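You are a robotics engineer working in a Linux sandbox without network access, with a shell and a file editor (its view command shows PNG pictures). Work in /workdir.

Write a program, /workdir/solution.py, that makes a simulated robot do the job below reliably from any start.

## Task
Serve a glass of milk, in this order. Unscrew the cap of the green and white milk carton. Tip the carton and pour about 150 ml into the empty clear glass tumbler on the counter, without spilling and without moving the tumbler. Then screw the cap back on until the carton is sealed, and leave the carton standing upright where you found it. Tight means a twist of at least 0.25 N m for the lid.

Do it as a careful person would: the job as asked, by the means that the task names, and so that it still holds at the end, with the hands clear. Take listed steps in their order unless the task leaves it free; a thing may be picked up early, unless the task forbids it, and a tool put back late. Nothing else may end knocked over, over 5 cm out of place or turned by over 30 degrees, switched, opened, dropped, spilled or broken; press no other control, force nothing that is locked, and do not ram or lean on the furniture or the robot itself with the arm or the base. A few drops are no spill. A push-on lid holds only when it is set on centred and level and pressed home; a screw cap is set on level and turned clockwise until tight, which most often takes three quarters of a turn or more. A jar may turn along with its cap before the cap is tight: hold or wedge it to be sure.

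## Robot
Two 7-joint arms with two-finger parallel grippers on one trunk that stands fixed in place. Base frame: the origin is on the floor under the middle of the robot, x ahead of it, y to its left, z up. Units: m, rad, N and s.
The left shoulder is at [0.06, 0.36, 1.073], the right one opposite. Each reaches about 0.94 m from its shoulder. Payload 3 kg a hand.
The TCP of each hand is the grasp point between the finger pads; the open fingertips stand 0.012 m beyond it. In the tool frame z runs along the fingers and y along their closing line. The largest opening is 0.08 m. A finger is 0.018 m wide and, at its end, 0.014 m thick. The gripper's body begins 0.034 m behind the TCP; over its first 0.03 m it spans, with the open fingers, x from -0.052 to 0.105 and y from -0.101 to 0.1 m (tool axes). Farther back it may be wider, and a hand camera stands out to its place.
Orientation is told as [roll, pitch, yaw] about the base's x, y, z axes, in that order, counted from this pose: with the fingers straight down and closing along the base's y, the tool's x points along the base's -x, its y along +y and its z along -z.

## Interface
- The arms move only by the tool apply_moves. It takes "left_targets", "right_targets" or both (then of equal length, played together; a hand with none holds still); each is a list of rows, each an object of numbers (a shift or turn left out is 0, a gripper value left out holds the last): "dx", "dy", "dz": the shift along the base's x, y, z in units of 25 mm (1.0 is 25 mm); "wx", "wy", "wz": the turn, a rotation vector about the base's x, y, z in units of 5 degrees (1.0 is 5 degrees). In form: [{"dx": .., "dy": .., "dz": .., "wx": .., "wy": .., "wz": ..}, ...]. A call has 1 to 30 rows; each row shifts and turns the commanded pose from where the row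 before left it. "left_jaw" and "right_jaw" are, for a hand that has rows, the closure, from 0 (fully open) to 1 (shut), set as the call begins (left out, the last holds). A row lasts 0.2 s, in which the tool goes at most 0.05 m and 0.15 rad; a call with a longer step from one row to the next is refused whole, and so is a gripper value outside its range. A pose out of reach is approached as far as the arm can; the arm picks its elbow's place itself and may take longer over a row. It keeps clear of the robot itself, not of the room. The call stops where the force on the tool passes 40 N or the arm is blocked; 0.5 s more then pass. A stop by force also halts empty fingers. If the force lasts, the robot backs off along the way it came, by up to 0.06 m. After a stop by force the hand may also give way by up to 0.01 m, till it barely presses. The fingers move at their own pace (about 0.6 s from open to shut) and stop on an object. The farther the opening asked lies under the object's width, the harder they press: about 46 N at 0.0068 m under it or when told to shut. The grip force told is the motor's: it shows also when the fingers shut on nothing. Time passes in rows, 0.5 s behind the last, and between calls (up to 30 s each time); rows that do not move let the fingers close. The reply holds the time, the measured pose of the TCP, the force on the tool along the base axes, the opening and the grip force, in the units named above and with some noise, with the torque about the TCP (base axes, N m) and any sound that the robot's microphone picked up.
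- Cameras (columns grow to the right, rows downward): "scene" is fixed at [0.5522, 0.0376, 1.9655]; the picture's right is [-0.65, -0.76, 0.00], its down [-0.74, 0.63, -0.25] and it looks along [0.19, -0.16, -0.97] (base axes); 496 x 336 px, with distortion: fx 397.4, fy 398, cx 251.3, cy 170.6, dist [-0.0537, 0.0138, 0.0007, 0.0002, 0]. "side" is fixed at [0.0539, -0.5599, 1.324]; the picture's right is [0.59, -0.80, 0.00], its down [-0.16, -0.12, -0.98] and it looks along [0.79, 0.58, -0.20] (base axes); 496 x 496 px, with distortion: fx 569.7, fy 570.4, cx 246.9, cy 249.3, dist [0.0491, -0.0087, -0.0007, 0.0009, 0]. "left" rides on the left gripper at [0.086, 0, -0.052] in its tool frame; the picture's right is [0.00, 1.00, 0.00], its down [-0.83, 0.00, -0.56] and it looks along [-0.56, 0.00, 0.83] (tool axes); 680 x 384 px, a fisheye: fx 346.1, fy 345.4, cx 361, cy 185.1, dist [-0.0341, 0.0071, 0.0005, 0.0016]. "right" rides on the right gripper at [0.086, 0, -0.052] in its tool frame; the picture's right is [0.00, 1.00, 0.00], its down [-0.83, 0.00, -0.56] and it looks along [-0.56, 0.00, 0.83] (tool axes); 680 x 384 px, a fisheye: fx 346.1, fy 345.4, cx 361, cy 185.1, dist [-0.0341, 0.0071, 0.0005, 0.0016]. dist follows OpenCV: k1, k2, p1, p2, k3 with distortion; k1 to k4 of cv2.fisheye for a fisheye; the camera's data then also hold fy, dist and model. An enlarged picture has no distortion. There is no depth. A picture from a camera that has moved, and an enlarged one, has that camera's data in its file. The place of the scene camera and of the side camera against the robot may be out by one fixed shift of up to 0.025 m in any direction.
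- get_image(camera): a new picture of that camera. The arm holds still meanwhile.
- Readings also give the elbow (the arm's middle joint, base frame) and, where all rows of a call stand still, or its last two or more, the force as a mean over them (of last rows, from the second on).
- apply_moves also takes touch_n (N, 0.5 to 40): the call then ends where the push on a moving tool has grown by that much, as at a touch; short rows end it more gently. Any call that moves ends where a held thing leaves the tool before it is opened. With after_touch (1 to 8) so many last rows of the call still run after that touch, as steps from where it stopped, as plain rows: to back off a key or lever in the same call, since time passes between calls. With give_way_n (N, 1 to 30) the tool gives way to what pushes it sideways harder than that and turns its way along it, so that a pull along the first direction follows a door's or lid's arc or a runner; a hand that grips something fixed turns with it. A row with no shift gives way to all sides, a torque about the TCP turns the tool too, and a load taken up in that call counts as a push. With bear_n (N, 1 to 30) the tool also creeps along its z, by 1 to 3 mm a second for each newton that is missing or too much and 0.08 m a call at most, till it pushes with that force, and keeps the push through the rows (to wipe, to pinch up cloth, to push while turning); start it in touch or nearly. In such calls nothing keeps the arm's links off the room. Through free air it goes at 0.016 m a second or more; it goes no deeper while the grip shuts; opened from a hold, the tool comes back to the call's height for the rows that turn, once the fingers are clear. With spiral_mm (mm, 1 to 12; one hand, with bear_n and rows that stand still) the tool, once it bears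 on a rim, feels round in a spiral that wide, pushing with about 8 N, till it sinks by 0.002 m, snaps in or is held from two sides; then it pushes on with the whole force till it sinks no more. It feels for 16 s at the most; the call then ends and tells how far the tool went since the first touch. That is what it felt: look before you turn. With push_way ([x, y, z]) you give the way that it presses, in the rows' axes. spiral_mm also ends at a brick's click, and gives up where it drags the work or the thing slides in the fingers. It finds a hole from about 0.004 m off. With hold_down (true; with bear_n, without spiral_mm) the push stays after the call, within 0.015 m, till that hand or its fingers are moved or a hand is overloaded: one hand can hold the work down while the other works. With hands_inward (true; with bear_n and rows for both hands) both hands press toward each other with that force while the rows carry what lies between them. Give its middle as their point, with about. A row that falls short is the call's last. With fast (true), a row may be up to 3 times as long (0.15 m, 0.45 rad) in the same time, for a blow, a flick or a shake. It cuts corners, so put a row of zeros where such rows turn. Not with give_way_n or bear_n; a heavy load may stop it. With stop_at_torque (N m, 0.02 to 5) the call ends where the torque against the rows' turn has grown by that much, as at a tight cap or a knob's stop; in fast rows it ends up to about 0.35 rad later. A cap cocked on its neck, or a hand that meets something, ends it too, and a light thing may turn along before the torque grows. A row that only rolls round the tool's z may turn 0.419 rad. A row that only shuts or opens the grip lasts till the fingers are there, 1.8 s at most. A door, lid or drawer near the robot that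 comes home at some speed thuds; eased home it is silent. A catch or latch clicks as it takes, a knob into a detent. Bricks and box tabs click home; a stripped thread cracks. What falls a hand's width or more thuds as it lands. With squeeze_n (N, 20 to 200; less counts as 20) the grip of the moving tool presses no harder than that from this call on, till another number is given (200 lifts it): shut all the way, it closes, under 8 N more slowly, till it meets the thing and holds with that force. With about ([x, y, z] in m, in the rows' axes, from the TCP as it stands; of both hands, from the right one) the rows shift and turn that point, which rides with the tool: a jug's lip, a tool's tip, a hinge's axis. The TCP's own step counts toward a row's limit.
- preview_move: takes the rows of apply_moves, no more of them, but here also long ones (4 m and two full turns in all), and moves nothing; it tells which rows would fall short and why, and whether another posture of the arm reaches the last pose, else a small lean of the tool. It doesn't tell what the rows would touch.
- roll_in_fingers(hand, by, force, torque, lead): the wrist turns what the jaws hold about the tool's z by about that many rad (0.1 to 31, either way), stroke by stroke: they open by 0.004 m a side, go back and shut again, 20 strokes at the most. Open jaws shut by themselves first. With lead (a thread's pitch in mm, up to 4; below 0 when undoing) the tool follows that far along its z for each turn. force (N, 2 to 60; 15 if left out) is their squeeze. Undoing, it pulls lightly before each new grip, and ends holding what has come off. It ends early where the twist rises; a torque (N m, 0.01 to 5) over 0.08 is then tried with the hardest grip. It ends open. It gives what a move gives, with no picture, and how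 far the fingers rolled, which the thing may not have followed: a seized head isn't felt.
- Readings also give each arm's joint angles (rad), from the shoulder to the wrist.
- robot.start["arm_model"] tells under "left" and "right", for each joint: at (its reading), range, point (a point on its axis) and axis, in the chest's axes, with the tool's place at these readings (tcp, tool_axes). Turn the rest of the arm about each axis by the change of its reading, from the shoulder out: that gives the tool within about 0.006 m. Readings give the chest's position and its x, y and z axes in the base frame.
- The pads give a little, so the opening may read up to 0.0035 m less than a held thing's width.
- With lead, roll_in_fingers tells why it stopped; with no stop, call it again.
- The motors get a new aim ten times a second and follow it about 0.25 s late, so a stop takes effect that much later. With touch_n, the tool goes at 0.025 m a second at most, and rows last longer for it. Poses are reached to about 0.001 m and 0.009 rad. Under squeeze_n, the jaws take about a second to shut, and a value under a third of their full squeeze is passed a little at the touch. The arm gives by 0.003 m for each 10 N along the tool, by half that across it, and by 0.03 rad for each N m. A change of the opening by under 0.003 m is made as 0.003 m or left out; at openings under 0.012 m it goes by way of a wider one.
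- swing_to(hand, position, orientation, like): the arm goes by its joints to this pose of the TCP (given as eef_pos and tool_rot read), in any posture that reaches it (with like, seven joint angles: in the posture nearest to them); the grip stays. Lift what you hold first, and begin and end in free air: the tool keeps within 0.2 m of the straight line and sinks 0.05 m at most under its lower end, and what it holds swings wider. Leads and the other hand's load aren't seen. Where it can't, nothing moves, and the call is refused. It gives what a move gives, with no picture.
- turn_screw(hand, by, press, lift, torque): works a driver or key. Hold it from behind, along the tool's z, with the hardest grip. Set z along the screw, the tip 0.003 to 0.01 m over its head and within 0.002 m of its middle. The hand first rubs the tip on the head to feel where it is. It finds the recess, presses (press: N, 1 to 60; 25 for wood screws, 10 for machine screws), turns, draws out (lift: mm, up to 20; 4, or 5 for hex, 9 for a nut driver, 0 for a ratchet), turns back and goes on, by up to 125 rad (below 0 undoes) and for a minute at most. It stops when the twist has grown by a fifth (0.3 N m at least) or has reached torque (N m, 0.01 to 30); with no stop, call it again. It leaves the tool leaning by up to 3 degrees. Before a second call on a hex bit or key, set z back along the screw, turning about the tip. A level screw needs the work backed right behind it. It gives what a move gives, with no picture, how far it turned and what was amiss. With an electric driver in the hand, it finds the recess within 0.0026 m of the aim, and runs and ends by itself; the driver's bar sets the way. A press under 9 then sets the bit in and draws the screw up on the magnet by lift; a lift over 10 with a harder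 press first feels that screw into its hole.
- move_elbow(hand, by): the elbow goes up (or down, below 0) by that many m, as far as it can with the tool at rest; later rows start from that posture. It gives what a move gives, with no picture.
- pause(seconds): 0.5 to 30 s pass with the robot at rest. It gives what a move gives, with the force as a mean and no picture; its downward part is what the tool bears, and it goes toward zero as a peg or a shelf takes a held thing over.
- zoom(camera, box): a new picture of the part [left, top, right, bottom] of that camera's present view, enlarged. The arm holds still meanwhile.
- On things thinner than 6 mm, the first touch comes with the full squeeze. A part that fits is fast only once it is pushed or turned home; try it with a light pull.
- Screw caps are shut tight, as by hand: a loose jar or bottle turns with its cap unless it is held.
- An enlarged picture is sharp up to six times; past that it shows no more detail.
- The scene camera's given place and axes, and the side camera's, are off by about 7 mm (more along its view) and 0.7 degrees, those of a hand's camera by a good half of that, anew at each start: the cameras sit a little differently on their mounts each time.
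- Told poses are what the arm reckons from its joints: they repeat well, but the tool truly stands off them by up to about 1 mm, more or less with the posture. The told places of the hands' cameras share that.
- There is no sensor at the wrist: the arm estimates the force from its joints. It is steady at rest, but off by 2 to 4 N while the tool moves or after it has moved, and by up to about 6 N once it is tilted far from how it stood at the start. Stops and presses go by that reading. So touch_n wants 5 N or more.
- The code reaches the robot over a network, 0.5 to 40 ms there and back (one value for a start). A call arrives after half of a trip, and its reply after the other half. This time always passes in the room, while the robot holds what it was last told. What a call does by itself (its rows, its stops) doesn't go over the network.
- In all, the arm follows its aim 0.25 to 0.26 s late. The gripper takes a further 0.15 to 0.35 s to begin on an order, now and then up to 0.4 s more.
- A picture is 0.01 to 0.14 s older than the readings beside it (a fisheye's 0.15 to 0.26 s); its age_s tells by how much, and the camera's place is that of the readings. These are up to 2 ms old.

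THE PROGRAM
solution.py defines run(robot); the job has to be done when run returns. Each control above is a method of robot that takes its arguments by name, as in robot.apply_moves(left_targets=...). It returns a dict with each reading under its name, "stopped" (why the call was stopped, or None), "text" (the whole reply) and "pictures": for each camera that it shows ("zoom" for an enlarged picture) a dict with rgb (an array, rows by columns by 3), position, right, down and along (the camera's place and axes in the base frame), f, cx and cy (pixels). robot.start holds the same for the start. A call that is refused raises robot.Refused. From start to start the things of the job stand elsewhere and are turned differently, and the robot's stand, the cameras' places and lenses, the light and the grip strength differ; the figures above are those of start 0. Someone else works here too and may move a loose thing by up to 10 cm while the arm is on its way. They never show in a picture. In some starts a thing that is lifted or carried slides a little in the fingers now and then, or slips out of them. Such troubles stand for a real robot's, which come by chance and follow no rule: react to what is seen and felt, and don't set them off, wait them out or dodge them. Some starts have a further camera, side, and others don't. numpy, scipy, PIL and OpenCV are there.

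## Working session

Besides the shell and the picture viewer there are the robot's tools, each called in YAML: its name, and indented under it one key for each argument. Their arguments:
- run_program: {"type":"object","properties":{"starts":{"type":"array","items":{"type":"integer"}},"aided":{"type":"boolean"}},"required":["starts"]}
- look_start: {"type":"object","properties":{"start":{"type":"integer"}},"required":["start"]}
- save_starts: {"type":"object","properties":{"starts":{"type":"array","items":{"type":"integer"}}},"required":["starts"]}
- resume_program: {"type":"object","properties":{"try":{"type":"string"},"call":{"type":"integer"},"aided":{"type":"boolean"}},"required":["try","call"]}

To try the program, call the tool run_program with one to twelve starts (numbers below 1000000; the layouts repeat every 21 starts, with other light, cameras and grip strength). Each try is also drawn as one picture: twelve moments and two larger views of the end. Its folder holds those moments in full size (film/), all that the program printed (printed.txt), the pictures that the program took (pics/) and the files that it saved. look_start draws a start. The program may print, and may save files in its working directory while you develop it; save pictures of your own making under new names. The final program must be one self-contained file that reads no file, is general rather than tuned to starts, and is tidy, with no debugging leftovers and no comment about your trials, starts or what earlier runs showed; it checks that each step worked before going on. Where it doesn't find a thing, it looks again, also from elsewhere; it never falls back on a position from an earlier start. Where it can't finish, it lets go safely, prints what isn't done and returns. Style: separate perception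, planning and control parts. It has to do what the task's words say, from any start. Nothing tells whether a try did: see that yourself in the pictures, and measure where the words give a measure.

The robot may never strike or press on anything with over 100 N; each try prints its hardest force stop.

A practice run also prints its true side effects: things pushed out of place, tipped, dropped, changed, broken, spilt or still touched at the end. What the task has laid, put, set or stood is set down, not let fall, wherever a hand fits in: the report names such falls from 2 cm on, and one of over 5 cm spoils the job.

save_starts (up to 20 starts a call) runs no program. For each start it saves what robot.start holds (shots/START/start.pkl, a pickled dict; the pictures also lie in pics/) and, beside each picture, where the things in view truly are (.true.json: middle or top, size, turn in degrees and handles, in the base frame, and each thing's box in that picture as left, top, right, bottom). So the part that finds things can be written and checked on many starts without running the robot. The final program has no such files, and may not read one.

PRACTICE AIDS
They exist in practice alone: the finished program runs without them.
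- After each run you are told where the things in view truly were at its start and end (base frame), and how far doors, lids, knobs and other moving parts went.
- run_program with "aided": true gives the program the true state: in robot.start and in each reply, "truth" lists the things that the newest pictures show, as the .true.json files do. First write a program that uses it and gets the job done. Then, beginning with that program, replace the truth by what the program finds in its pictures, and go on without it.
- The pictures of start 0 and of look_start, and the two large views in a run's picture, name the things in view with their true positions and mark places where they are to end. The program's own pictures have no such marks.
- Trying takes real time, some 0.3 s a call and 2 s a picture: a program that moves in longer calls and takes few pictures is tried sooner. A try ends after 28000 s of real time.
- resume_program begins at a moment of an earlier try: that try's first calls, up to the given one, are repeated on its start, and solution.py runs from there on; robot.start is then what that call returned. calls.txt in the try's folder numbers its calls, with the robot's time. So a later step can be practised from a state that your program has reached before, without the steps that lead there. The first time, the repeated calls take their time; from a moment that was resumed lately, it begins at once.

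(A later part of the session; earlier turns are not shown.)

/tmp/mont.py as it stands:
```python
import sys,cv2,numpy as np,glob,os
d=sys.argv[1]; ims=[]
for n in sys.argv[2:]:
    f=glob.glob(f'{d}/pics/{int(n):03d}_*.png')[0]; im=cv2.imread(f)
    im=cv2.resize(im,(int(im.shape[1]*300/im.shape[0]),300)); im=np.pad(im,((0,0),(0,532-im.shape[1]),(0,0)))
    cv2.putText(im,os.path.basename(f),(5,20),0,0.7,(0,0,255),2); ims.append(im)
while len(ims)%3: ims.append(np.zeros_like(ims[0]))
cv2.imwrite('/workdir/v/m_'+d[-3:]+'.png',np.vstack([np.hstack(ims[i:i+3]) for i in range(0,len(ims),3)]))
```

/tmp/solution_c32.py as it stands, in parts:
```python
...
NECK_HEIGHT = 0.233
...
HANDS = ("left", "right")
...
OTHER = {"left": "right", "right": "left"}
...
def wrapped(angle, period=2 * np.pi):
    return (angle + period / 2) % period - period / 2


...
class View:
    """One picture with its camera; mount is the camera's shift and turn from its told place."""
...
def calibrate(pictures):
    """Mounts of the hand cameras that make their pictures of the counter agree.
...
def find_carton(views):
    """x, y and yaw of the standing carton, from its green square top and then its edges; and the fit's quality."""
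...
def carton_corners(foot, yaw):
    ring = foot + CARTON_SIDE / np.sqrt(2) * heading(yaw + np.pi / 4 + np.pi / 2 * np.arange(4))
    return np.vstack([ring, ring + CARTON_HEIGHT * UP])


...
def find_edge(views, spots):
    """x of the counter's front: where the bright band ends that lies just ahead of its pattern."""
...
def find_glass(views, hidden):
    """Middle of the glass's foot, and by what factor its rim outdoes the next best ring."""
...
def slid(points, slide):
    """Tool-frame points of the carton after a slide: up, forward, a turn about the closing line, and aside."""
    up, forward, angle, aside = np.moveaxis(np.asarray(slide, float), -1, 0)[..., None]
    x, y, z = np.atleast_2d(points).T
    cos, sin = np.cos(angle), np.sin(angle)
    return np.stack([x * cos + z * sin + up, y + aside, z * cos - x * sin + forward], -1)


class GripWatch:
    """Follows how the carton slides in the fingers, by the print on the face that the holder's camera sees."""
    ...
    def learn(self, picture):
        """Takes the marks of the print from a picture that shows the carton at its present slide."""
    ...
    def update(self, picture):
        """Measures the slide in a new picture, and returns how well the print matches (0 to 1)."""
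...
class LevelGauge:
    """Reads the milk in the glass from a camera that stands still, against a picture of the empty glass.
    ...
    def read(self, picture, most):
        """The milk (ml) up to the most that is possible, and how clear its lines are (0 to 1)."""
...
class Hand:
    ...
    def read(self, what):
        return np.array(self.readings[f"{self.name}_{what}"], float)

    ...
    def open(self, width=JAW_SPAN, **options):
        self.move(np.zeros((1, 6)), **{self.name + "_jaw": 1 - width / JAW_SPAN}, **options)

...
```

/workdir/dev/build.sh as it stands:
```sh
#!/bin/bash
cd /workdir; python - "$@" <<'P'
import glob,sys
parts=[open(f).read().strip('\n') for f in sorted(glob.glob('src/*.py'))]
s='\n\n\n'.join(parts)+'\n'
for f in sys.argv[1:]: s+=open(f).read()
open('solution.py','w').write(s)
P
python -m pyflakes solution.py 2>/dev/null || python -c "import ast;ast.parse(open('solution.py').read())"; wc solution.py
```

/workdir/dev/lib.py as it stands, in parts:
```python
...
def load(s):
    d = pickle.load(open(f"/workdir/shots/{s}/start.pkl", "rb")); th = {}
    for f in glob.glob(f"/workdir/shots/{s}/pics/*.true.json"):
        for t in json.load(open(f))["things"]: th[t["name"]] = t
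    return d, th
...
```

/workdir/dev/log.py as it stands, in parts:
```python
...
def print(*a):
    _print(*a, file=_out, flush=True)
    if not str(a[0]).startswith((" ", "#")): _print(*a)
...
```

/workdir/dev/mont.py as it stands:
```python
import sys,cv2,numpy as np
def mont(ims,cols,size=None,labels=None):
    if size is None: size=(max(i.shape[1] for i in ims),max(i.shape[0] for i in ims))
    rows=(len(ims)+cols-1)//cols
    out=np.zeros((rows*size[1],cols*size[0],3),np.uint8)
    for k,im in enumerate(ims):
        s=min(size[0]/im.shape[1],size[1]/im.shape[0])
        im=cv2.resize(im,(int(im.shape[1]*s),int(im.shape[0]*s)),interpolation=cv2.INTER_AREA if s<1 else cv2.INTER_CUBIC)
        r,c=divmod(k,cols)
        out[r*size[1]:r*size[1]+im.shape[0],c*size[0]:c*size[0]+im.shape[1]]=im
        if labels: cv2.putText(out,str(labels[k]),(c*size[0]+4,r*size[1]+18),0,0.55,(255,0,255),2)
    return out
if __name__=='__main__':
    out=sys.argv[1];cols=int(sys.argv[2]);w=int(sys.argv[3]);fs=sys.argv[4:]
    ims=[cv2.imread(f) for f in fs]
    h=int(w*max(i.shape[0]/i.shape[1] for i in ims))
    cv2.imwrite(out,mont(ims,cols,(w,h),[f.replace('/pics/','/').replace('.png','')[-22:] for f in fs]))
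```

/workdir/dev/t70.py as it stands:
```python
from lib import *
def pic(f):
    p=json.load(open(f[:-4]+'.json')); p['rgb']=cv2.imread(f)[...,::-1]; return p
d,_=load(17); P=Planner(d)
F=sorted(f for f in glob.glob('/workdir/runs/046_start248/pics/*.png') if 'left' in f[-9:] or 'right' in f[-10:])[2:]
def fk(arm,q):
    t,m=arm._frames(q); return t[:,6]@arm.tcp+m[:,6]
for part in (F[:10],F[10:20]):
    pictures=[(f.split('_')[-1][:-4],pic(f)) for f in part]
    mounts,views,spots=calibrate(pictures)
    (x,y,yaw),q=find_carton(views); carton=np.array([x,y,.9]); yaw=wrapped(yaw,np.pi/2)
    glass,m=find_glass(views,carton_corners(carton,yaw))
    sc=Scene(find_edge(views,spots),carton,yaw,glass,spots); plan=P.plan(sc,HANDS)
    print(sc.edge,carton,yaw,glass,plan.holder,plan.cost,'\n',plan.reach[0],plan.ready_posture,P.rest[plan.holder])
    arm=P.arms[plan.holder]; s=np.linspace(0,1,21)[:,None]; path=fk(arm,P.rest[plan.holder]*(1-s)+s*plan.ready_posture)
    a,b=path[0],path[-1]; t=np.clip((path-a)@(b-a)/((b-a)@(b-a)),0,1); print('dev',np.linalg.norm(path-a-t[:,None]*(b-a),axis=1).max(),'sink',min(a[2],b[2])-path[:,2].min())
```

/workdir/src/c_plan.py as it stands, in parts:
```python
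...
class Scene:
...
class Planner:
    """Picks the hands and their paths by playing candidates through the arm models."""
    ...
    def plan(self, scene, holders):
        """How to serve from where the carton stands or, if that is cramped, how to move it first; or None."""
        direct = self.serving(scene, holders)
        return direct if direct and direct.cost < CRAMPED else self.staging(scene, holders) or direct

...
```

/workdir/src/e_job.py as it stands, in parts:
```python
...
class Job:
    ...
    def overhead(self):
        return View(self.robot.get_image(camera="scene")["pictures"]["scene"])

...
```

```bash
cd /workdir/runs; for r in 050_start246 050_start256 050_start250 050_start245 050_start241; do echo == $r; grep -E "update|INJECT|shut|lower|seen_at|find_carton|plan |homing|STOP|> recover" $r/log.txt | sed 's/^ *//' | cut -c1-170 | sed -n 2,19p; done
```

```text
== 050_start246
[27 50.7] plan left cost 2.73 neck 0.093 yaw 39 end [ 0.58   -0.02    1.06    0.1762] cap_yaw 0.58 move False (4.6s)
[32 70.8] carton_seen_at True milk carton [0.8, 0.104, 1.016] y129.0 t0 
[37 76.2] shut left 0.067 36.0 
[40 77.6] update q=0.99 [-0.  0.] 0.1 milk carton [0.8, 0.101, 1.035] y129.0 t1 
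[42 80.1] update q=0.99 [-0.  0.] 0.1 milk carton [0.779, 0.003, 1.036] y129.0 t1 
[44 82.5] shut left 0.0667 35.6 
[44 82.5] INJECTED
[46 84.9] update q=0.10 [10.7 18.5] 14.2 milk carton [0.688, 0.006, 1.019] y121.0 t12 (0.8s)
[46 84.9] > recover
[54 96.9] apply_moves STOP: stopped in row 10 (left hand): the force on the tool changed by as much as was asked; the commanded pose now l
[54 96.9] lower left ends [-0.  -0.4 22.8] F [-0.6  3.2 -1.5] 
[56 101.5] shut left 0.0007 0.7 
[88 158.2] find_carton [ 0.8244  0.1161 -0.802 ] q=0.57 err [ 0.4 -0.9] milk carton [0.824, 0.117, 1.016] y134.0 t0 (0.6s)
[88 158.2] plan left cost 5.38 neck 0.093 yaw 44 end [0.58   0.06   1.06   0.2688] cap_yaw 0.68 move False (1.8s)
[93 172.7] carton_seen_at True milk carton [0.824, 0.117, 1.016] y134.0 t0 
[98 178.1] shut left 0.0667 35.9 
[101 179.8] update q=0.99 [-0.  0.] 0.0 milk carton [0.825, 0.116, 1.035] y134.0 t0 
[103 181.7] update q=0.99 [-0.  0.] 0.0 milk carton [0.805, 0.066, 1.037] y134.0 t0 
== 050_start256
[27 51.4] plan right cost 4.43 neck 0.080 yaw -10 end [ 0.58   -0.06    1.073  -0.1679] cap_yaw -0.68 move False (5.0s)
[32 71.2] carton_seen_at True milk carton [0.823, -0.092, 1.016] y81.0 t0 
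[37 77.6] shut right 0.0666 34.4 
[40 79.1] update q=0.99 [0. 0.] 0.0 milk carton [0.822, -0.092, 1.036] y80.0 t0 
[42 81.0] update q=0.99 [-0.  0.] 0.0 milk carton [0.803, -0.142, 1.036] y80.0 t0 
[44 84.0] shut right 0.0666 33.9 
[44 84.0] INJECTED
[46 86.5] update q=0.11 [ 0.8 -0.5] 0.3 milk carton [0.691, -0.145, 1.019] y81.0 t13 (0.4s)
[46 86.5] > recover
[54 97.8] apply_moves STOP: stopped in row 11 (right hand): the force on the tool changed by as much as was asked; the commanded pose now 
[54 97.8] lower right ends [ 0.6  0.4 20.8] F [ 1.8 -1.2  2.8] 
[56 101.4] shut right 0.0666 33.7 
[88 159.0] find_carton [ 0.8274 -0.0927 -0.1693] q=0.58 err [ 0.4 -0.7] milk carton [0.827, -0.092, 1.016] y81.0 t0 (0.6s)
[88 159.0] plan right cost 4.73 neck 0.080 yaw -10 end [ 0.58   -0.06    1.073  -0.1693] cap_yaw -0.68 move False (3.5s)
[93 177.5] carton_seen_at True milk carton [0.827, -0.092, 1.016] y81.0 t0 
[98 183.8] shut right 0.0666 34.5 
[101 185.5] update q=1.00 [0. 0.] 0.0 milk carton [0.826, -0.093, 1.035] y81.0 t0 
[103 187.4] update q=1.00 [-0.  0.] 0.0 milk carton [0.807, -0.142, 1.035] y80.0 t0 
== 050_start250
[27 50.9] plan right cost 0.93 neck 0.093 yaw -33 end [ 0.58    0.02    1.06   -0.0726] cap_yaw 0.00 move False (5.8s)
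[32 71.5] carton_seen_at True milk carton [0.796, 0.08, 1.016] y147.0 t0 
[37 77.2] shut right 0.0667 37.0 
[40 78.7] update q=0.99 [-0.  0.] -0.0 milk carton [0.797, 0.081, 1.035] y147.0 t0 
[42 80.1] update q=0.99 [-0.  0.] -0.0 milk carton [0.776, 0.08, 1.036] y147.0 t0 
[44 83.0] shut right 0.0666 36.6 
[44 83.0] INJECTED
[46 84.7] update q=0.48 [-20.    0.7] 1.0 milk carton [0.728, 0.081, 1.017] y151.0 t0 (0.6s)
[46 84.7] > recover
[54 95.4] apply_moves STOP: stopped in row 11 (right hand): the force on the tool changed by as much as was asked; the commanded pose now 
[54 95.4] lower right ends [ 0.3  0.  20.7] F [ 1.1  0.1 -0.2] 
[56 97.9] shut right 0.0666 37.5 
[88 154.6] find_carton [ 0.7979  0.0806 -0.5746] q=0.51 err [ 0.9 -0.4] milk carton [0.797, 0.081, 1.016] y147.0 t0 (0.6s)
[88 154.6] plan right cost 1.12 neck 0.093 yaw -33 end [ 0.58   -0.06    1.06   -0.5746] cap_yaw -0.68 move False (3.5s)
[93 171.3] carton_seen_at True milk carton [0.797, 0.081, 1.016] y147.0 t0 
[98 177.1] shut right 0.0667 37.3 
[101 178.6] update q=0.99 [0. 0.] 0.0 milk carton [0.797, 0.082, 1.037] y147.0 t0 
[103 180.0] update q=0.99 [0. 0.] 0.0 milk carton [0.778, 0.08, 1.037] y147.0 t0 
== 050_start245
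[27 51.2] plan left cost 3.71 neck 0.093 yaw 31 end [0.58   0.06   1.06   0.5366] cap_yaw 0.68 move False (3.3s)
[32 71.2] carton_seen_at True milk carton [0.91, 0.067, 1.016] y-59.0 t0 
[37 76.9] shut left 0.0666 37.5 
[40 78.4] update q=1.00 [0. 0.] 0.0 milk carton [0.911, 0.067, 1.037] y-59.0 t0 
[42 80.3] update q=1.00 [0. 0.] 0.0 milk carton [0.89, 0.116, 1.037] y-59.0 t0 
[44 83.0] shut left 0.0666 38.0 
[44 83.0] INJECTED
[46 85.4] update q=0.24 [-14.2   0.4] -0.6 milk carton [0.78, 0.118, 1.017] y-59.0 t0 (0.9s)
[46 85.4] > recover
[54 97.0] apply_moves STOP: stopped in row 11 (left hand): the force on the tool changed by as much as was asked; the commanded pose now l
[54 97.0] lower left ends [-0.3 -0.5 20.1] F [ 2.8 -0.1 -2.1] 
[56 99.4] shut left 0.0666 37.8 
[88 156.5] find_carton [0.9112 0.0669 0.5343] q=0.61 err [1.2 0.9] milk carton [0.91, 0.066, 1.016] y-59.0 t0 (0.5s)
[88 156.5] plan left cost 3.71 neck 0.093 yaw 31 end [0.58   0.06   1.06   0.5343] cap_yaw 0.68 move False (2.4s)
[93 171.2] carton_seen_at True milk carton [0.91, 0.066, 1.016] y-59.0 t0 
[98 176.7] shut left 0.0666 38.0 
[101 178.3] update q=1.00 [0. 0.] 0.0 milk carton [0.91, 0.067, 1.036] y-60.0 t0 
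[103 180.2] update q=1.00 [0. 0.] 0.0 milk carton [0.89, 0.115, 1.037] y-59.0 t0 
== 050_start241
[27 53.7] plan right cost 2.30 neck 0.093 yaw -11 end [ 0.58   -0.06    1.06   -0.1941] cap_yaw -0.68 move False (6.3s)
[32 75.3] carton_seen_at True milk carton [0.846, 0.066, 1.016] y-100.0 t0 
[37 81.0] shut right 0.0671 35.8 
[40 82.5] update q=1.00 [0. 0.] 0.0 milk carton [0.847, 0.065, 1.036] y-101.0 t0 
[42 85.0] update q=0.99 [-0.  0.] 0.0 milk carton [0.826, -0.036, 1.037] y-101.0 t0 
[44 87.8] shut right 0.0667 37.2 
[44 87.8] INJECTED
[46 90.2] update q=0.25 [ 2.  -1.3] -4.2 milk carton [0.73, -0.035, 1.017] y-101.0 t1 (1.0s)
[46 90.2] > recover
[54 102.5] apply_moves STOP: stopped in row 11 (right hand): the force on the tool changed by as much as was asked; the commanded pose now 
[54 102.5] lower right ends [ 0.4 -0.6 20.3] F [ 4.1 -1.4 -5.6] 
[56 105.5] shut right 0.0667 36.3 
[88 163.4] find_carton [ 0.8476  0.0639 -0.2043] q=0.59 err [ 0.6 -0.1] milk carton [0.847, 0.064, 1.016] y-101.0 t0 (0.8s)
[88 163.4] plan right cost 2.39 neck 0.093 yaw -12 end [ 0.58   -0.06    1.06   -0.2043] cap_yaw -0.68 move False (5.5s)
[93 183.2] carton_seen_at True milk carton [0.847, 0.064, 1.016] y-101.0 t0 
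[98 188.9] shut right 0.0671 35.9 
[101 190.4] update q=1.00 [0. 0.] 0.0 milk carton [0.847, 0.064, 1.036] y-101.0 t0 
[103 192.9] update q=1.00 [0. 0.] 0.0 milk carton [0.827, -0.036, 1.036] y-101.0 t0 
```

```bash
cd /workdir; dev/build.sh; cp solution.py /tmp/solution_c32b.py; awk 'length>120' solution.py | wc -l; grep -c -i -E "truth|pickle|development|INJECT" solution.py; cd dev; OMP_NUM_THREADS=1 timeout 550 python mock.py ev 3 2>&1 | grep -E "^3 |Error|Trace|Not done" | cut -c1-150
```

```text
 1674  9925 83348 solution.py
0
0
3 [('move', 'reach', 1)] t=353 calls 160 milk 143 thread 288 held None off [-0.    0.05] -0.00 left []
3 [('slip', 'hold_carton', 0)] t=371 calls 175 milk 143 thread 288 held None off [-0. -0.] -0.00 left []
3 [('slip', 'sight', 1)] t=402 calls 183 milk 143 thread 288 held None off [-0. -0.] -0.00 left []
3 [('slip', 'visit', 1)] t=396 calls 183 milk 143 thread 288 held None off [-0. -0.] -0.00 left []
3 [('slip', 'tip', 0)] t=408 calls 191 milk 143 thread 288 held None off [-0. -0.] -0.00 left []
3 [('slip', 'close_carton/sight', 0)] t=423 calls 199 milk 143 thread 288 held None off [-0. -0.] -0.00 left []
3 [('slip', 'put_back', 1)] t=348 calls 164 milk 143 thread 288 held None off [-0. -0.] -0.00 left []
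3 [('slide', 'sight', 1), ('slide', 'visit', 1)] t=302 calls 145 milk 144 thread 288 held None off [-0.009 -0.011] -0.00 left []
3 [('drop', 'park', 2)] t=285 calls 140 milk 143 thread 288 held None off [-0. -0.] -0.00 left []
3 [('drop', 'fetch', 4)] t=322 calls 160 milk 143 thread 288 held None off [-0. -0.] -0.00 left []
3 [('capmove', 'fetch', 0)] t=305 calls 148 milk 143 thread 288 held None off [-0. -0.] -0.00 left []
3 [('miss', 'start', 0), ('miss', 'start', 0)] t=299 calls 147 milk 143 thread 288 held None off [-0. -0.] -0.00 left []
3 [('glass', 'pour', 0)] t=391 calls 180 milk 143 thread 288 held None off [-0. -0.] 0.00 left []
3 [('rim', 'visit', 1)] t=315 calls 150 milk 143 thread 288 held None off [-0. -0.] -0.00 left []
```

run_program:
  starts: [260,261,262,263,264,265,266,267,268,269,270,271]

```text
start 260: the program ran to its end; ended at 305 s after 225 calls; force stops 0; side effects: none; picture: runs/051_start260/film.png
truly, at the start (base frame, m): milk carton middle [0.748, -0.02, 1.016], turned 40.0 degrees; tumbler middle [0.691, -0.211, 0.946], turned 178.0 degrees; lid middle [0.748, -0.02, 1.131], turned 40.0 degrees; microwave power dial middle [0.85, -0.454, 1.094], turned to 180.0 degrees (shut 0.0, open 180.0); microwave door middle [0.878, -0.224, 1.041], turned to 0.0 degrees (shut 0.0, open 100.0); microwave timer dial middle [0.85, -0.454, 0.997], turned to 0.0 degrees (shut 0.0, open 300.0); yellow spoon middle [0.929, 0.294, 1.052], turned 0.0 degrees; steel tumbler middle [0.928, 0.228, 0.999], turned -90.0 degrees
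truly, at the end (base frame, m): milk carton middle [0.749, -0.02, 1.016], turned 40.0 degrees; tumbler middle [0.691, -0.211, 0.946], turned 178.0 degrees
truly, parts that move: microwave power dial turns from 0 (shut) to 180 (open) degrees: 180 at the start, 180 to 180 on the way, 180 at the end; microwave door turns from 0 (shut) to 100 (open) degrees: 0 at the start, 0 to 0 on the way, 0 at the end; microwave timer dial turns from 0 (shut) to 300 (open) degrees: 0 at the start, 0 to 0 on the way, 0 at the end; microwave turntable turns from 0 (shut) to 90 (open) degrees: 0 at the start, 0 to 0 on the way, 0 at the end
The glass holds about 149 ml.

start 261: the program ran to its end; ended at 330 s after 225 calls; force stops 0; side effects: none; picture: runs/051_start261/film.png
truly, at the start (base frame, m): milk carton middle [0.743, -0.109, 1.016], turned -36.0 degrees; tumbler middle [0.873, -0.241, 0.946], turned 46.0 degrees; lid middle [0.743, -0.109, 1.131], turned -36.0 degrees; microwave power dial middle [0.9, -0.403, 1.094], turned to 180.0 degrees (shut 0.0, open 180.0)
truly, at the end (base frame, m): milk carton middle [0.743, -0.107, 1.016], turned -37.0 degrees; tumbler middle [0.873, -0.241, 0.946], turned 46.0 degrees
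truly, parts that move: microwave power dial turns from 0 (shut) to 180 (open) degrees: 180 at the start, 180 to 180 on the way, 180 at the end; microwave door turns from 0 (shut) to 100 (open) degrees: 0 at the start, 0 to 0 on the way, 0 at the end; microwave timer dial turns from 0 (shut) to 300 (open) degrees: 0 at the start, 0 to 0 on the way, 0 at the end; microwave turntable turns from 0 (shut) to 90 (open) degrees: 0 at the start, 0 to 0 on the way, 0 at the end
The glass holds about 160 ml.

start 262: the program ran to its end; ended at 443 s after 284 calls; force stops 0; side effects: none; picture: runs/051_start262/film.png
truly, at the start (base frame, m): milk carton middle [0.846, 0.066, 1.016], turned -100.0 degrees; tumbler middle [0.788, -0.258, 0.946], turned -96.0 degrees
truly, at the end (base frame, m): milk carton middle [0.828, 0.067, 1.016], turned -101.0 degrees; tumbler middle [0.788, -0.258, 0.946], turned -96.0 degrees
truly, parts that move: microwave door turns from 0 (shut) to 100 (open) degrees: 0 at the start, 0 to 0 on the way, 0 at the end; microwave power dial turns from 0 (shut) to 180 (open) degrees: 180 at the start, 180 to 180 on the way, 180 at the end; microwave timer dial turns from 0 (shut) to 300 (open) degrees: 0 at the start, 0 to 0 on the way, 0 at the end; microwave turntable turns from 0 (shut) to 90 (open) degrees: 0 at the start, 0 to 0 on the way, 0 at the end
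An attempt to pour the milk was broken off: what the right hand held has slipped.
The glass holds about 167 ml.

start 263: the program ran to its end; ended at 313 s after 226 calls; force stops 0; side effects: none; picture: runs/051_start263/film.png
truly, at the start (base frame, m): milk carton middle [0.778, 0.069, 1.016], turned -56.0 degrees; tumbler middle [0.774, -0.247, 0.946], turned -137.0 degrees; lid middle [0.778, 0.069, 1.131], turned -56.0 degrees
truly, at the end (base frame, m): milk carton middle [0.778, 0.068, 1.016], turned -57.0 degrees; tumbler middle [0.774, -0.247, 0.946], turned -137.0 degrees
truly, parts that move: microwave door turns from 0 (shut) to 100 (open) degrees: 0 at the start, 0 to 0 on the way, 0 at the end; microwave power dial turns from 0 (shut) to 180 (open) degrees: 180 at the start, 180 to 180 on the way, 180 at the end; microwave timer dial turns from 0 (shut) to 300 (open) degrees: 0 at the start, 0 to 0 on the way, 0 at the end; microwave turntable turns from 0 (shut) to 90 (open) degrees: 0 at the start, 0 to 0 on the way, 0 at the end
The glass holds about 154 ml.

start 264: the program ran to its end; ended at 511 s after 323 calls; force stops 0; side effects: none; picture: runs/051_start264/film.png
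truly, at the start (base frame, m): milk carton middle [0.855, 0.026, 1.016], turned -46.0 degrees; tumbler middle [0.833, -0.139, 0.946], turned -20.0 degrees
truly, at the end (base frame, m): milk carton middle [0.855, 0.025, 1.016], turned -46.0 degrees; tumbler middle [0.833, -0.139, 0.946], turned -20.0 degrees
truly, parts that move: microwave door turns from 0 (shut) to 100 (open) degrees: 0 at the start, 0 to 0 on the way, 0 at the end; microwave power dial turns from 0 (shut) to 180 (open) degrees: 180 at the start, 180 to 180 on the way, 180 at the end; microwave timer dial turns from 0 (shut) to 300 (open) degrees: 0 at the start, 0 to 0 on the way, 0 at the end; microwave turntable turns from 0 (shut) to 90 (open) degrees: 0 at the start, 0 to 0 on the way, 0 at the end
The glass holds about 151 ml.

start 265: the program ran to its end; ended at 310 s after 233 calls; force stops 0; side effects: none; picture: runs/051_start265/film.png
truly, at the start (base frame, m): milk carton middle [0.76, 0.071, 1.016], turned 41.0 degrees; tumbler middle [0.694, -0.189, 0.946], turned -87.0 degrees; lid middle [0.76, 0.071, 1.131], turned 41.0 degrees
truly, at the end (base frame, m): milk carton middle [0.762, 0.071, 1.016], turned 41.0 degrees; tumbler middle [0.694, -0.189, 0.946], turned -87.0 degrees
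truly, parts that move: microwave door turns from 0 (shut) to 100 (open) degrees: 0 at the start, 0 to 0 on the way, 0 at the end; microwave power dial turns from 0 (shut) to 180 (open) degrees: 180 at the start, 180 to 180 on the way, 180 at the end; microwave timer dial turns from 0 (shut) to 300 (open) degrees: 0 at the start, 0 to 0 on the way, 0 at the end; microwave turntable turns from 0 (shut) to 90 (open) degrees: 0 at the start, 0 to 0 on the way, 0 at the end
The glass holds about 158 ml.

start 266: the program ran to its end; ended at 326 s after 235 calls; force stops 0; side effects: none; picture: runs/051_start266/film.png
truly, at the start (base frame, m): milk carton middle [0.91, 0.067, 1.016], turned -59.0 degrees; tumbler middle [0.873, -0.103, 0.946], turned 155.0 degrees; microwave power dial middle [0.95, -0.404, 1.094], turned to 180.0 degrees (shut 0.0, open 180.0)
truly, at the end (base frame, m): milk carton middle [0.911, 0.067, 1.016], turned -59.0 degrees; tumbler middle [0.873, -0.103, 0.946], turned 155.0 degrees
truly, parts that move: microwave power dial turns from 0 (shut) to 180 (open) degrees: 180 at the start, 180 to 180 on the way, 180 at the end; microwave door turns from 0 (shut) to 100 (open) degrees: 0 at the start, 0 to 0 on the way, 0 at the end; microwave timer dial turns from 0 (shut) to 300 (open) degrees: 0 at the start, 0 to 0 on the way, 0 at the end; microwave turntable turns from 0 (shut) to 90 (open) degrees: 0 at the start, 0 to 0 on the way, 0 at the end
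The glass holds about 154 ml.

start 267: the program ran to its end; ended at 320 s after 235 calls; force stops 0; side effects: none; picture: runs/051_start267/film.png
truly, at the start (base frame, m): milk carton middle [0.8, 0.104, 1.016], turned 129.0 degrees; tumbler middle [0.733, -0.114, 0.946], turned 118.0 degrees; lid middle [0.8, 0.104, 1.131], turned 129.0 degrees
truly, at the end (base frame, m): milk carton middle [0.801, 0.104, 1.016], turned 129.0 degrees; tumbler middle [0.733, -0.114, 0.946], turned 118.0 degrees
truly, parts that move: microwave door turns from 0 (shut) to 100 (open) degrees: 0 at the start, 0 to 0 on the way, 0 at the end; microwave power dial turns from 0 (shut) to 180 (open) degrees: 180 at the start, 180 to 180 on the way, 180 at the end; microwave timer dial turns from 0 (shut) to 300 (open) degrees: 0 at the start, 0 to 0 on the way, 0 at the end; microwave turntable turns from 0 (shut) to 90 (open) degrees: 0 at the start, 0 to 0 on the way, 0 at the end
The glass holds about 153 ml.

start 268: the program ran to its end; ended at 381 s after 263 calls; force stops 0; side effects: none; picture: runs/051_start268/film.png
truly, at the start (base frame, m): milk carton middle [0.705, 0.04, 1.016], turned -96.0 degrees; tumbler middle [0.748, -0.17, 0.946], turned 108.0 degrees; lid middle [0.705, 0.04, 1.131], turned -96.0 degrees
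truly, at the end (base frame, m): milk carton middle [0.706, 0.039, 1.016], turned -96.0 degrees; tumbler middle [0.748, -0.17, 0.946], turned 108.0 degrees
truly, parts that move: microwave door turns from 0 (shut) to 100 (open) degrees: 0 at the start, 0 to 0 on the way, 0 at the end; microwave power dial turns from 0 (shut) to 180 (open) degrees: 180 at the start, 180 to 180 on the way, 180 at the end; microwave timer dial turns from 0 (shut) to 300 (open) degrees: 0 at the start, 0 to 0 on the way, 0 at the end; microwave turntable turns from 0 (shut) to 90 (open) degrees: 0 at the start, 0 to 0 on the way, 0 at the end
An attempt to unscrew the cap was broken off: it found no way there; nothing moved.
The glass holds about 147 ml.

start 269: the program ran to its end; ended at 325 s after 215 calls; force stops 0; side effects: none; picture: runs/051_start269/film.png
truly, at the start (base frame, m): milk carton middle [0.779, -0.017, 1.016], turned -98.0 degrees; tumbler middle [0.806, -0.287, 0.946], turned 8.0 degrees; microwave power dial middle [0.85, -0.454, 1.094], turned to 180.0 degrees (shut 0.0, open 180.0); lid middle [0.779, -0.017, 1.131], turned -98.0 degrees; microwave door middle [0.878, -0.224, 1.041], turned to 0.0 degrees (shut 0.0, open 100.0); microwave timer dial middle [0.85, -0.454, 0.997], turned to 0.0 degrees (shut 0.0, open 300.0)
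truly, at the end (base frame, m): milk carton middle [0.775, -0.017, 1.016], turned -98.0 degrees; tumbler middle [0.806, -0.287, 0.946], turned 8.0 degrees
truly, parts that move: microwave power dial turns from 0 (shut) to 180 (open) degrees: 180 at the start, 180 to 180 on the way, 180 at the end; microwave door turns from 0 (shut) to 100 (open) degrees: 0 at the start, 0 to 0 on the way, 0 at the end; microwave timer dial turns from 0 (shut) to 300 (open) degrees: 0 at the start, 0 to 0 on the way, 0 at the end; microwave turntable turns from 0 (shut) to 90 (open) degrees: 0 at the start, 0 to 0 on the way, 0 at the end
The glass holds about 153 ml.

start 270: the program ran to its end; ended at 316 s after 214 calls; force stops 0; side effects: none; picture: runs/051_start270/film.png
truly, at the start (base frame, m): milk carton middle [0.784, 0.005, 1.016], turned 30.0 degrees; tumbler middle [0.797, -0.135, 0.946], turned 43.0 degrees; lid middle [0.784, 0.005, 1.131], turned 30.0 degrees
truly, at the end (base frame, m): milk carton middle [0.786, 0.004, 1.016], turned 29.0 degrees; tumbler middle [0.797, -0.135, 0.946], turned 43.0 degrees
truly, parts that move: microwave door turns from 0 (shut) to 100 (open) degrees: 0 at the start, 0 to 0 on the way, 0 at the end; microwave power dial turns from 0 (shut) to 180 (open) degrees: 180 at the start, 180 to 180 on the way, 180 at the end; microwave timer dial turns from 0 (shut) to 300 (open) degrees: 0 at the start, 0 to 0 on the way, 0 at the end; microwave turntable turns from 0 (shut) to 90 (open) degrees: 0 at the start, 0 to 0 on the way, 0 at the end
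The glass holds about 149 ml.

start 271: the program ran to its end; ended at 384 s after 260 calls; force stops 0; side effects: none; picture: runs/051_start271/film.png
truly, at the start (base frame, m): milk carton middle [0.796, 0.08, 1.016], turned 147.0 degrees; tumbler middle [0.754, -0.062, 0.946], turned 174.0 degrees; lid middle [0.796, 0.08, 1.131], turned 147.0 degrees
truly, at the end (base frame, m): milk carton middle [0.798, 0.079, 1.016], turned 148.0 degrees; tumbler middle [0.754, -0.062, 0.946], turned 174.0 degrees
truly, parts that move: microwave door turns from 0 (shut) to 100 (open) degrees: 0 at the start, 0 to 0 on the way, 0 at the end; microwave power dial turns from 0 (shut) to 180 (open) degrees: 180 at the start, 180 to 180 on the way, 180 at the end; microwave timer dial turns from 0 (shut) to 300 (open) degrees: 0 at the start, 0 to 0 on the way, 0 at the end; microwave turntable turns from 0 (shut) to 90 (open) degrees: 0 at the start, 0 to 0 on the way, 0 at the end
An attempt to unscrew the cap was broken off: it found no way there; nothing moved.
The glass holds about 151 ml.
```

```bash
cd /workdir/dev; sed -i 's#d,_=load(17); P=Planner(d)#S=int(sys.argv[2]); d,_=load(S%21); P=Planner(d)#; s#046_start248/pics/\*.png'"'"')#'"'"'+sys.argv[1]+'"'"'_start'"'"'+str(S)+'"'"'/pics/*.png'"'"')#' t70.py; for s in 268 271; do OMP_NUM_THREADS=1 python t70.py 051 $s; sed -n 26,35p ../runs/051_start$s/calls.txt | paste - - - - -; sed -n 59,65p ../runs/051_start$s/calls.txt | paste - - - - - - -; done; sed -n 68,175p ../runs/051_start262/calls.txt | paste - - - - - - | sed 's/apply_moves/mv/g;s/get_image/img/g'; ls ../runs/051_start262/pics/*.png | xargs -n1 basename | tr '\n' ' '
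```

```text
0.649999999999996 [0.705 0.04  0.9  ] -0.11425465514518418 [ 0.748 -0.171  0.9  ] left 0.699908047014964 
 [ 0.541  0.058  1.2   -0.114  1.571  3.142] [-0.584 -0.649  1.081  2.311 -2.353  0.339 -0.178] [ 0.086 -0.545 -0.165  1.951 -0.086  1.729 -0.369]
dev 0.17860314158624105 sink 0.0
0.647999999999996 [0.704 0.039 0.9  ] -0.10275396810183612 [ 0.747 -0.171  0.9  ] left 0.8118384182759327 
 [ 0.54   0.056  1.2   -0.103  1.571  3.142] [-0.607 -0.68   1.099  2.307 -2.325  0.32  -0.177] [ 0.086 -0.545 -0.165  1.951 -0.086  1.729 -0.369]
dev 0.18243745119733665 sink 0.0
26 49.6 s apply_moves	27 51.0 s swing_to	28 68.7 s apply_moves	29 69.8 s apply_moves	30 70.5 s apply_moves
31 71.2 s apply_moves	32 71.9 s apply_moves	33 72.6 s apply_moves	34 73.4 s swing_to	35 74.1 s apply_moves
59 113.6 s get_image	60 119.7 s apply_moves	61 121.0 s swing_to	62 134.2 s apply_moves	63 137.9 s swing_to	64 137.9 s get_image	65 140.0 s apply_moves
0.6999999999999945 [0.796 0.08  0.9  ] -0.5655924892252534 [ 0.753 -0.062  0.9  ] right 1.1878330628051161 
 [ 0.64   0.169  1.2   -0.566  1.571  3.142] [ 0.649  0.859  0.664  1.074 -2.018  1.796 -1.351] [ 0.063 -0.543 -0.151  1.951 -0.079  1.728 -0.378]
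dev 0.12538433701675475 sink 0.0
0.6999999999999945 [0.796 0.08  0.9  ] -0.5657269682808023 [ 0.754 -0.062  0.9  ] right 1.2022138810505583 
 [ 0.64   0.169  1.2   -0.566  1.571  3.142] [ 0.652  0.857  0.657  1.073 -2.013  1.794 -1.35 ] [ 0.063 -0.543 -0.151  1.951 -0.079  1.728 -0.378]
dev 0.12566067222690974 sink 0.0
26 50.2 s apply_moves	27 51.6 s swing_to	28 67.4 s apply_moves	29 68.5 s apply_moves	30 69.3 s apply_moves
31 70.0 s apply_moves	32 70.8 s apply_moves	33 71.5 s apply_moves	34 72.3 s swing_to	35 73.0 s apply_moves
59 113.6 s get_image	60 119.8 s apply_moves	61 121.2 s swing_to	62 131.2 s apply_moves	63 134.5 s swing_to	64 134.6 s get_image	65 136.7 s apply_moves
68 160.2 s img	69 161.0 s mv	70 162.7 s mv	71 165.8 s mv	72 169.5 s mv	73 169.6 s img
74 171.3 s mv	75 171.3 s img	76 175.7 s mv	77 175.8 s img	78 178.0 s mv	79 178.0 s img
80 180.8 s mv	81 180.8 s img	82 182.6 s mv	83 182.6 s img	84 184.7 s mv	85 184.7 s img
86 186.6 s mv	87 186.6 s img	88 186.8 s img	89 188.3 s mv	90 188.3 s img	91 189.5 s mv
92 189.5 s img	93 190.7 s mv	94 190.7 s img	95 190.8 s img	96 193.4 s mv	97 193.4 s img
98 194.2 s mv	99 194.2 s img	100 194.9 s mv	101 195.0 s img	102 195.0 s img	103 196.8 s mv
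104 196.8 s img	105 197.6 s mv	106 197.6 s img	107 198.3 s mv	108 198.4 s img	109 198.4 s img
110 199.9 s mv	111 199.9 s img	112 200.7 s mv	113 200.7 s img	114 201.5 s mv	115 201.5 s img
116 202.2 s mv	117 202.3 s img	118 203.0 s mv	119 203.0 s img	120 203.8 s mv	121 203.8 s img
122 204.6 s mv	123 204.6 s img	124 205.3 s mv	125 205.4 s img	126 206.1 s mv	127 206.1 s img
128 206.9 s mv	129 206.9 s img	130 207.7 s mv	131 207.7 s img	132 208.4 s mv	133 208.5 s img
134 209.2 s mv	135 209.2 s img	136 211.0 s mv	137 212.5 s pause	138 212.5 s img	139 214.3 s mv
140 216.0 s mv	141 217.7 s mv	142 217.8 s img	143 219.5 s mv	144 222.3 s mv	145 222.3 s img
146 226.8 s mv	147 226.8 s img	148 227.9 s mv	149 229.7 s mv	150 233.4 s mv	151 234.6 s mv
152 235.3 s mv	153 236.0 s mv	154 240.9 s mv	155 244.5 s mv	156 245.6 s mv	157 247.3 s mv
158 248.2 s mv	159 251.0 s mv	160 251.0 s img	161 252.9 s mv	162 256.1 s swing_to	163 256.9 s mv
164 257.6 s mv	165 257.6 s img	166 259.9 s mv	167 259.9 s img	168 261.9 s mv	169 261.9 s img
170 264.6 s mv	171 264.7 s img	172 271.0 s mv	173 271.0 s img	174 273.4 s mv	175 273.4 s img
000_left.png 000_right.png 000_scene.png 000_side.png 003_scene.png 005_left.png 007_left.png 010_left.png 013_left.png 015_left.png 020_right.png 023_right.png 025_right.png 028_right.png 030_right.png 037_scene.png 039_right.png 040_scene.png 042_scene.png 045_right.png 048_right.png 050_right.png 052_right.png 055_right.png 057_right.png 061_right.png 064_left.png 067_left.png 068_right.png 082_left.png 088_left.png 091_left.png 093_right.png 095_left.png 098_right.png 100_left.png 102_right.png 104_right.png 105_left.png 107_left.png 109_left.png 112_left.png 113_right.png 115_left.png 117_left.png 119_left.png 120_right.png 122_left.png 124_left.png 126_left.png 127_right.png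 129_left.png 131_left.png 134_left.png 136_left.png 138_left.png 140_left.png 142_left.png 144_left.png 146_left.png 148_left.png 150_left.png 152_left.png 154_left.png 158_left.png 162_right.png 165_right.png 168_right.png 182_right.png 188_scene.png 190_left.png 192_left.png 194_left.png 196_left.png 199_left.png 203_right.png 205_right.png 208_right.png 210_right.png 212_right.png 219_scene.png 221_right.png 222_scene.png 224_scene.png 227_right.png 229_right.png 231_right.png 233_right.png 236_right.png 240_right.png 244_left.png 256_right.png 258_left.png 260_left.png 261_right.png 304_right.png 306_right.png 309_right.png 314_right.png 
```

View /workdir/runs/051_start262/film.png

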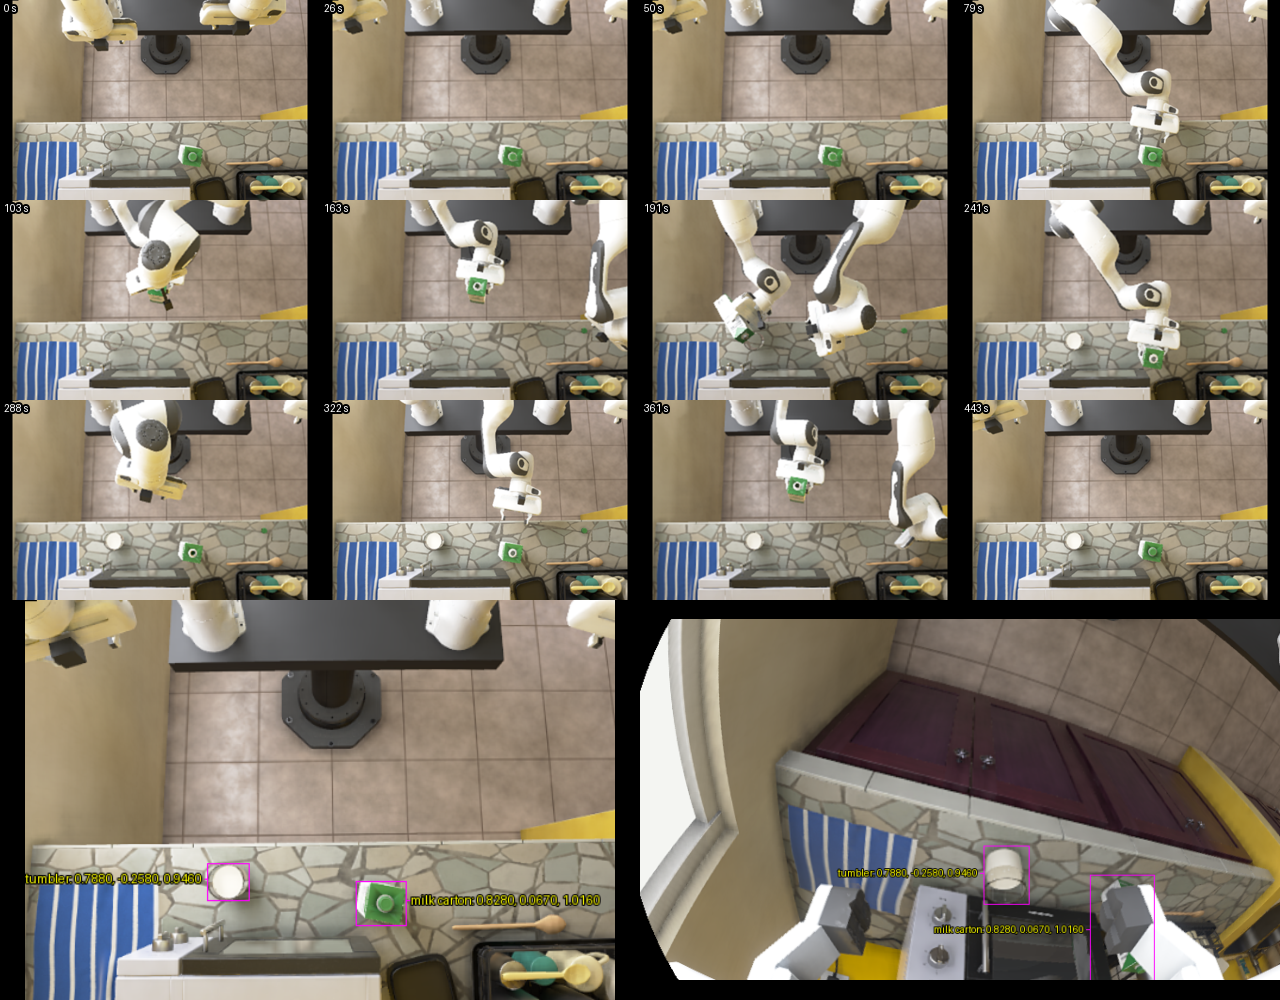

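```bash
cd /workdir/dev; cat > t72.py <<'P'
from lib import *
run,S=sys.argv[1],int(sys.argv[2]); D=f'/workdir/runs/{run}_start{S}/pics/'
def pic(f):
    p=json.load(open(f[:-4]+'.json')); p['rgb']=cv2.imread(f)[...,::-1]; return p
d,_=load(S%21); P=Planner(d)
F=sorted(f for f in glob.glob(D+'*.png') if 'left' in f[-9:] or 'right' in f[-10:])[2:]
pictures=[(f.split('_')[-1][:-4],pic(f)) for f in F[:10]]
mounts,views,spots=calibrate(pictures)
(x,y,yaw),q=find_carton(views); carton=np.array([x,y,.9]); yaw=wrapped(yaw,np.pi/2)
glass,m=find_glass(views,carton_corners(carton,yaw))
sc=Scene(find_edge(views,spots),carton,yaw,glass,spots); plan=P.plan(sc,HANDS); h=plan.holder; o=OTHER[h]
H=[f for f in F[10:] if h in f[-10:] and int(os.path.basename(f)[:3])<int(sys.argv[3])]
W=GripWatch(View(pic(H[1]),mounts[h]),plan.reach[2],plan.neck); cur=np.zeros(4)
for f in H[2:]:
    p=pic(f); q=W.update(p); ends=plan.neck-[[0,0,0],[NECK_HEIGHT,0,0]]
    moved=np.linalg.norm(slid(ends,W.slide)-slid(ends,cur),axis=1).max()>.002
    if moved and q>.45: W.learn(p); cur=W.slide
    print(os.path.basename(f),f'q={q:.2f}',W.slide[:2]*1000,round(np.degrees(W.slide[2]),1),moved)
if len(sys.argv)>4:
    L=[f for f in F if o in f[-10:] and int(sys.argv[4])<=int(os.path.basename(f)[:3])<=int(sys.argv[5])]
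    G=LevelGauge(View(pic(L[0]),mounts[o]),glass); most=0
    for f in L[1:]:
        l,c=G.read(pic(f),most+65); most=max(most,l) if c>.35 else most; print(os.path.basename(f),round(l),round(c,2))
P
OMP_NUM_THREADS=1 python t72.py 051 262 170 105 158; cd ../runs; python /tmp/mont.py 051_start262 45 104 127 162 165 168 134 146 158
```

```text
048_right.png q=0.99 [ 0.013 -0.013] 0.1 False
050_right.png q=0.96 [0.003 0.001] 0.1 False
052_right.png q=0.97 [-0.021  0.034] 0.1 False
055_right.png q=0.96 [-0.021  0.034] 0.1 False
057_right.png q=0.96 [-0.021  0.034] 0.1 False
061_right.png q=0.96 [-0.031  0.046] 0.1 False
068_right.png q=0.96 [-0.031  0.046] 0.1 False
093_right.png q=0.93 [-2.073  0.085] -1.5 True
098_right.png q=0.91 [-5.445  0.479] -3.6 True
102_right.png q=0.91 [-5.431  0.494] -3.6 False
104_right.png q=0.87 [-5.363  0.499] -3.5 False
113_right.png q=0.70 [-4.996  0.684] -3.2 False
120_right.png q=0.67 [-4.929  0.661] -3.2 False
127_right.png q=0.63 [-4.923  0.663] -3.2 False
162_right.png q=0.92 [-9.337  0.248] -3.7 True
165_right.png q=0.95 [-9.322  0.264] -3.7 False
168_right.png q=0.93 [-12.097  -0.812] -6.3 True
107_left.png 12 0.05
109_left.png 11 0.09
112_left.png 9 0.13
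115_left.png 7 0.16
117_left.png 9 0.17
119_left.png 9 0.18
122_left.png 7 0.18
124_left.png 9 0.16
126_left.png 11 0.27
129_left.png 7 0.65
131_left.png 7 0.61
134_left.png 27 0.6
136_left.png 39 0.51
138_left.png 53 0.53
140_left.png 62 0.49
142_left.png 82 0.49
144_left.png 92 0.47
146_left.png 105 0.53
148_left.png 7 0.53
150_left.png 7 0.53
152_left.png 142 0.54
154_left.png 156 0.52
158_left.png 167 0.57
```

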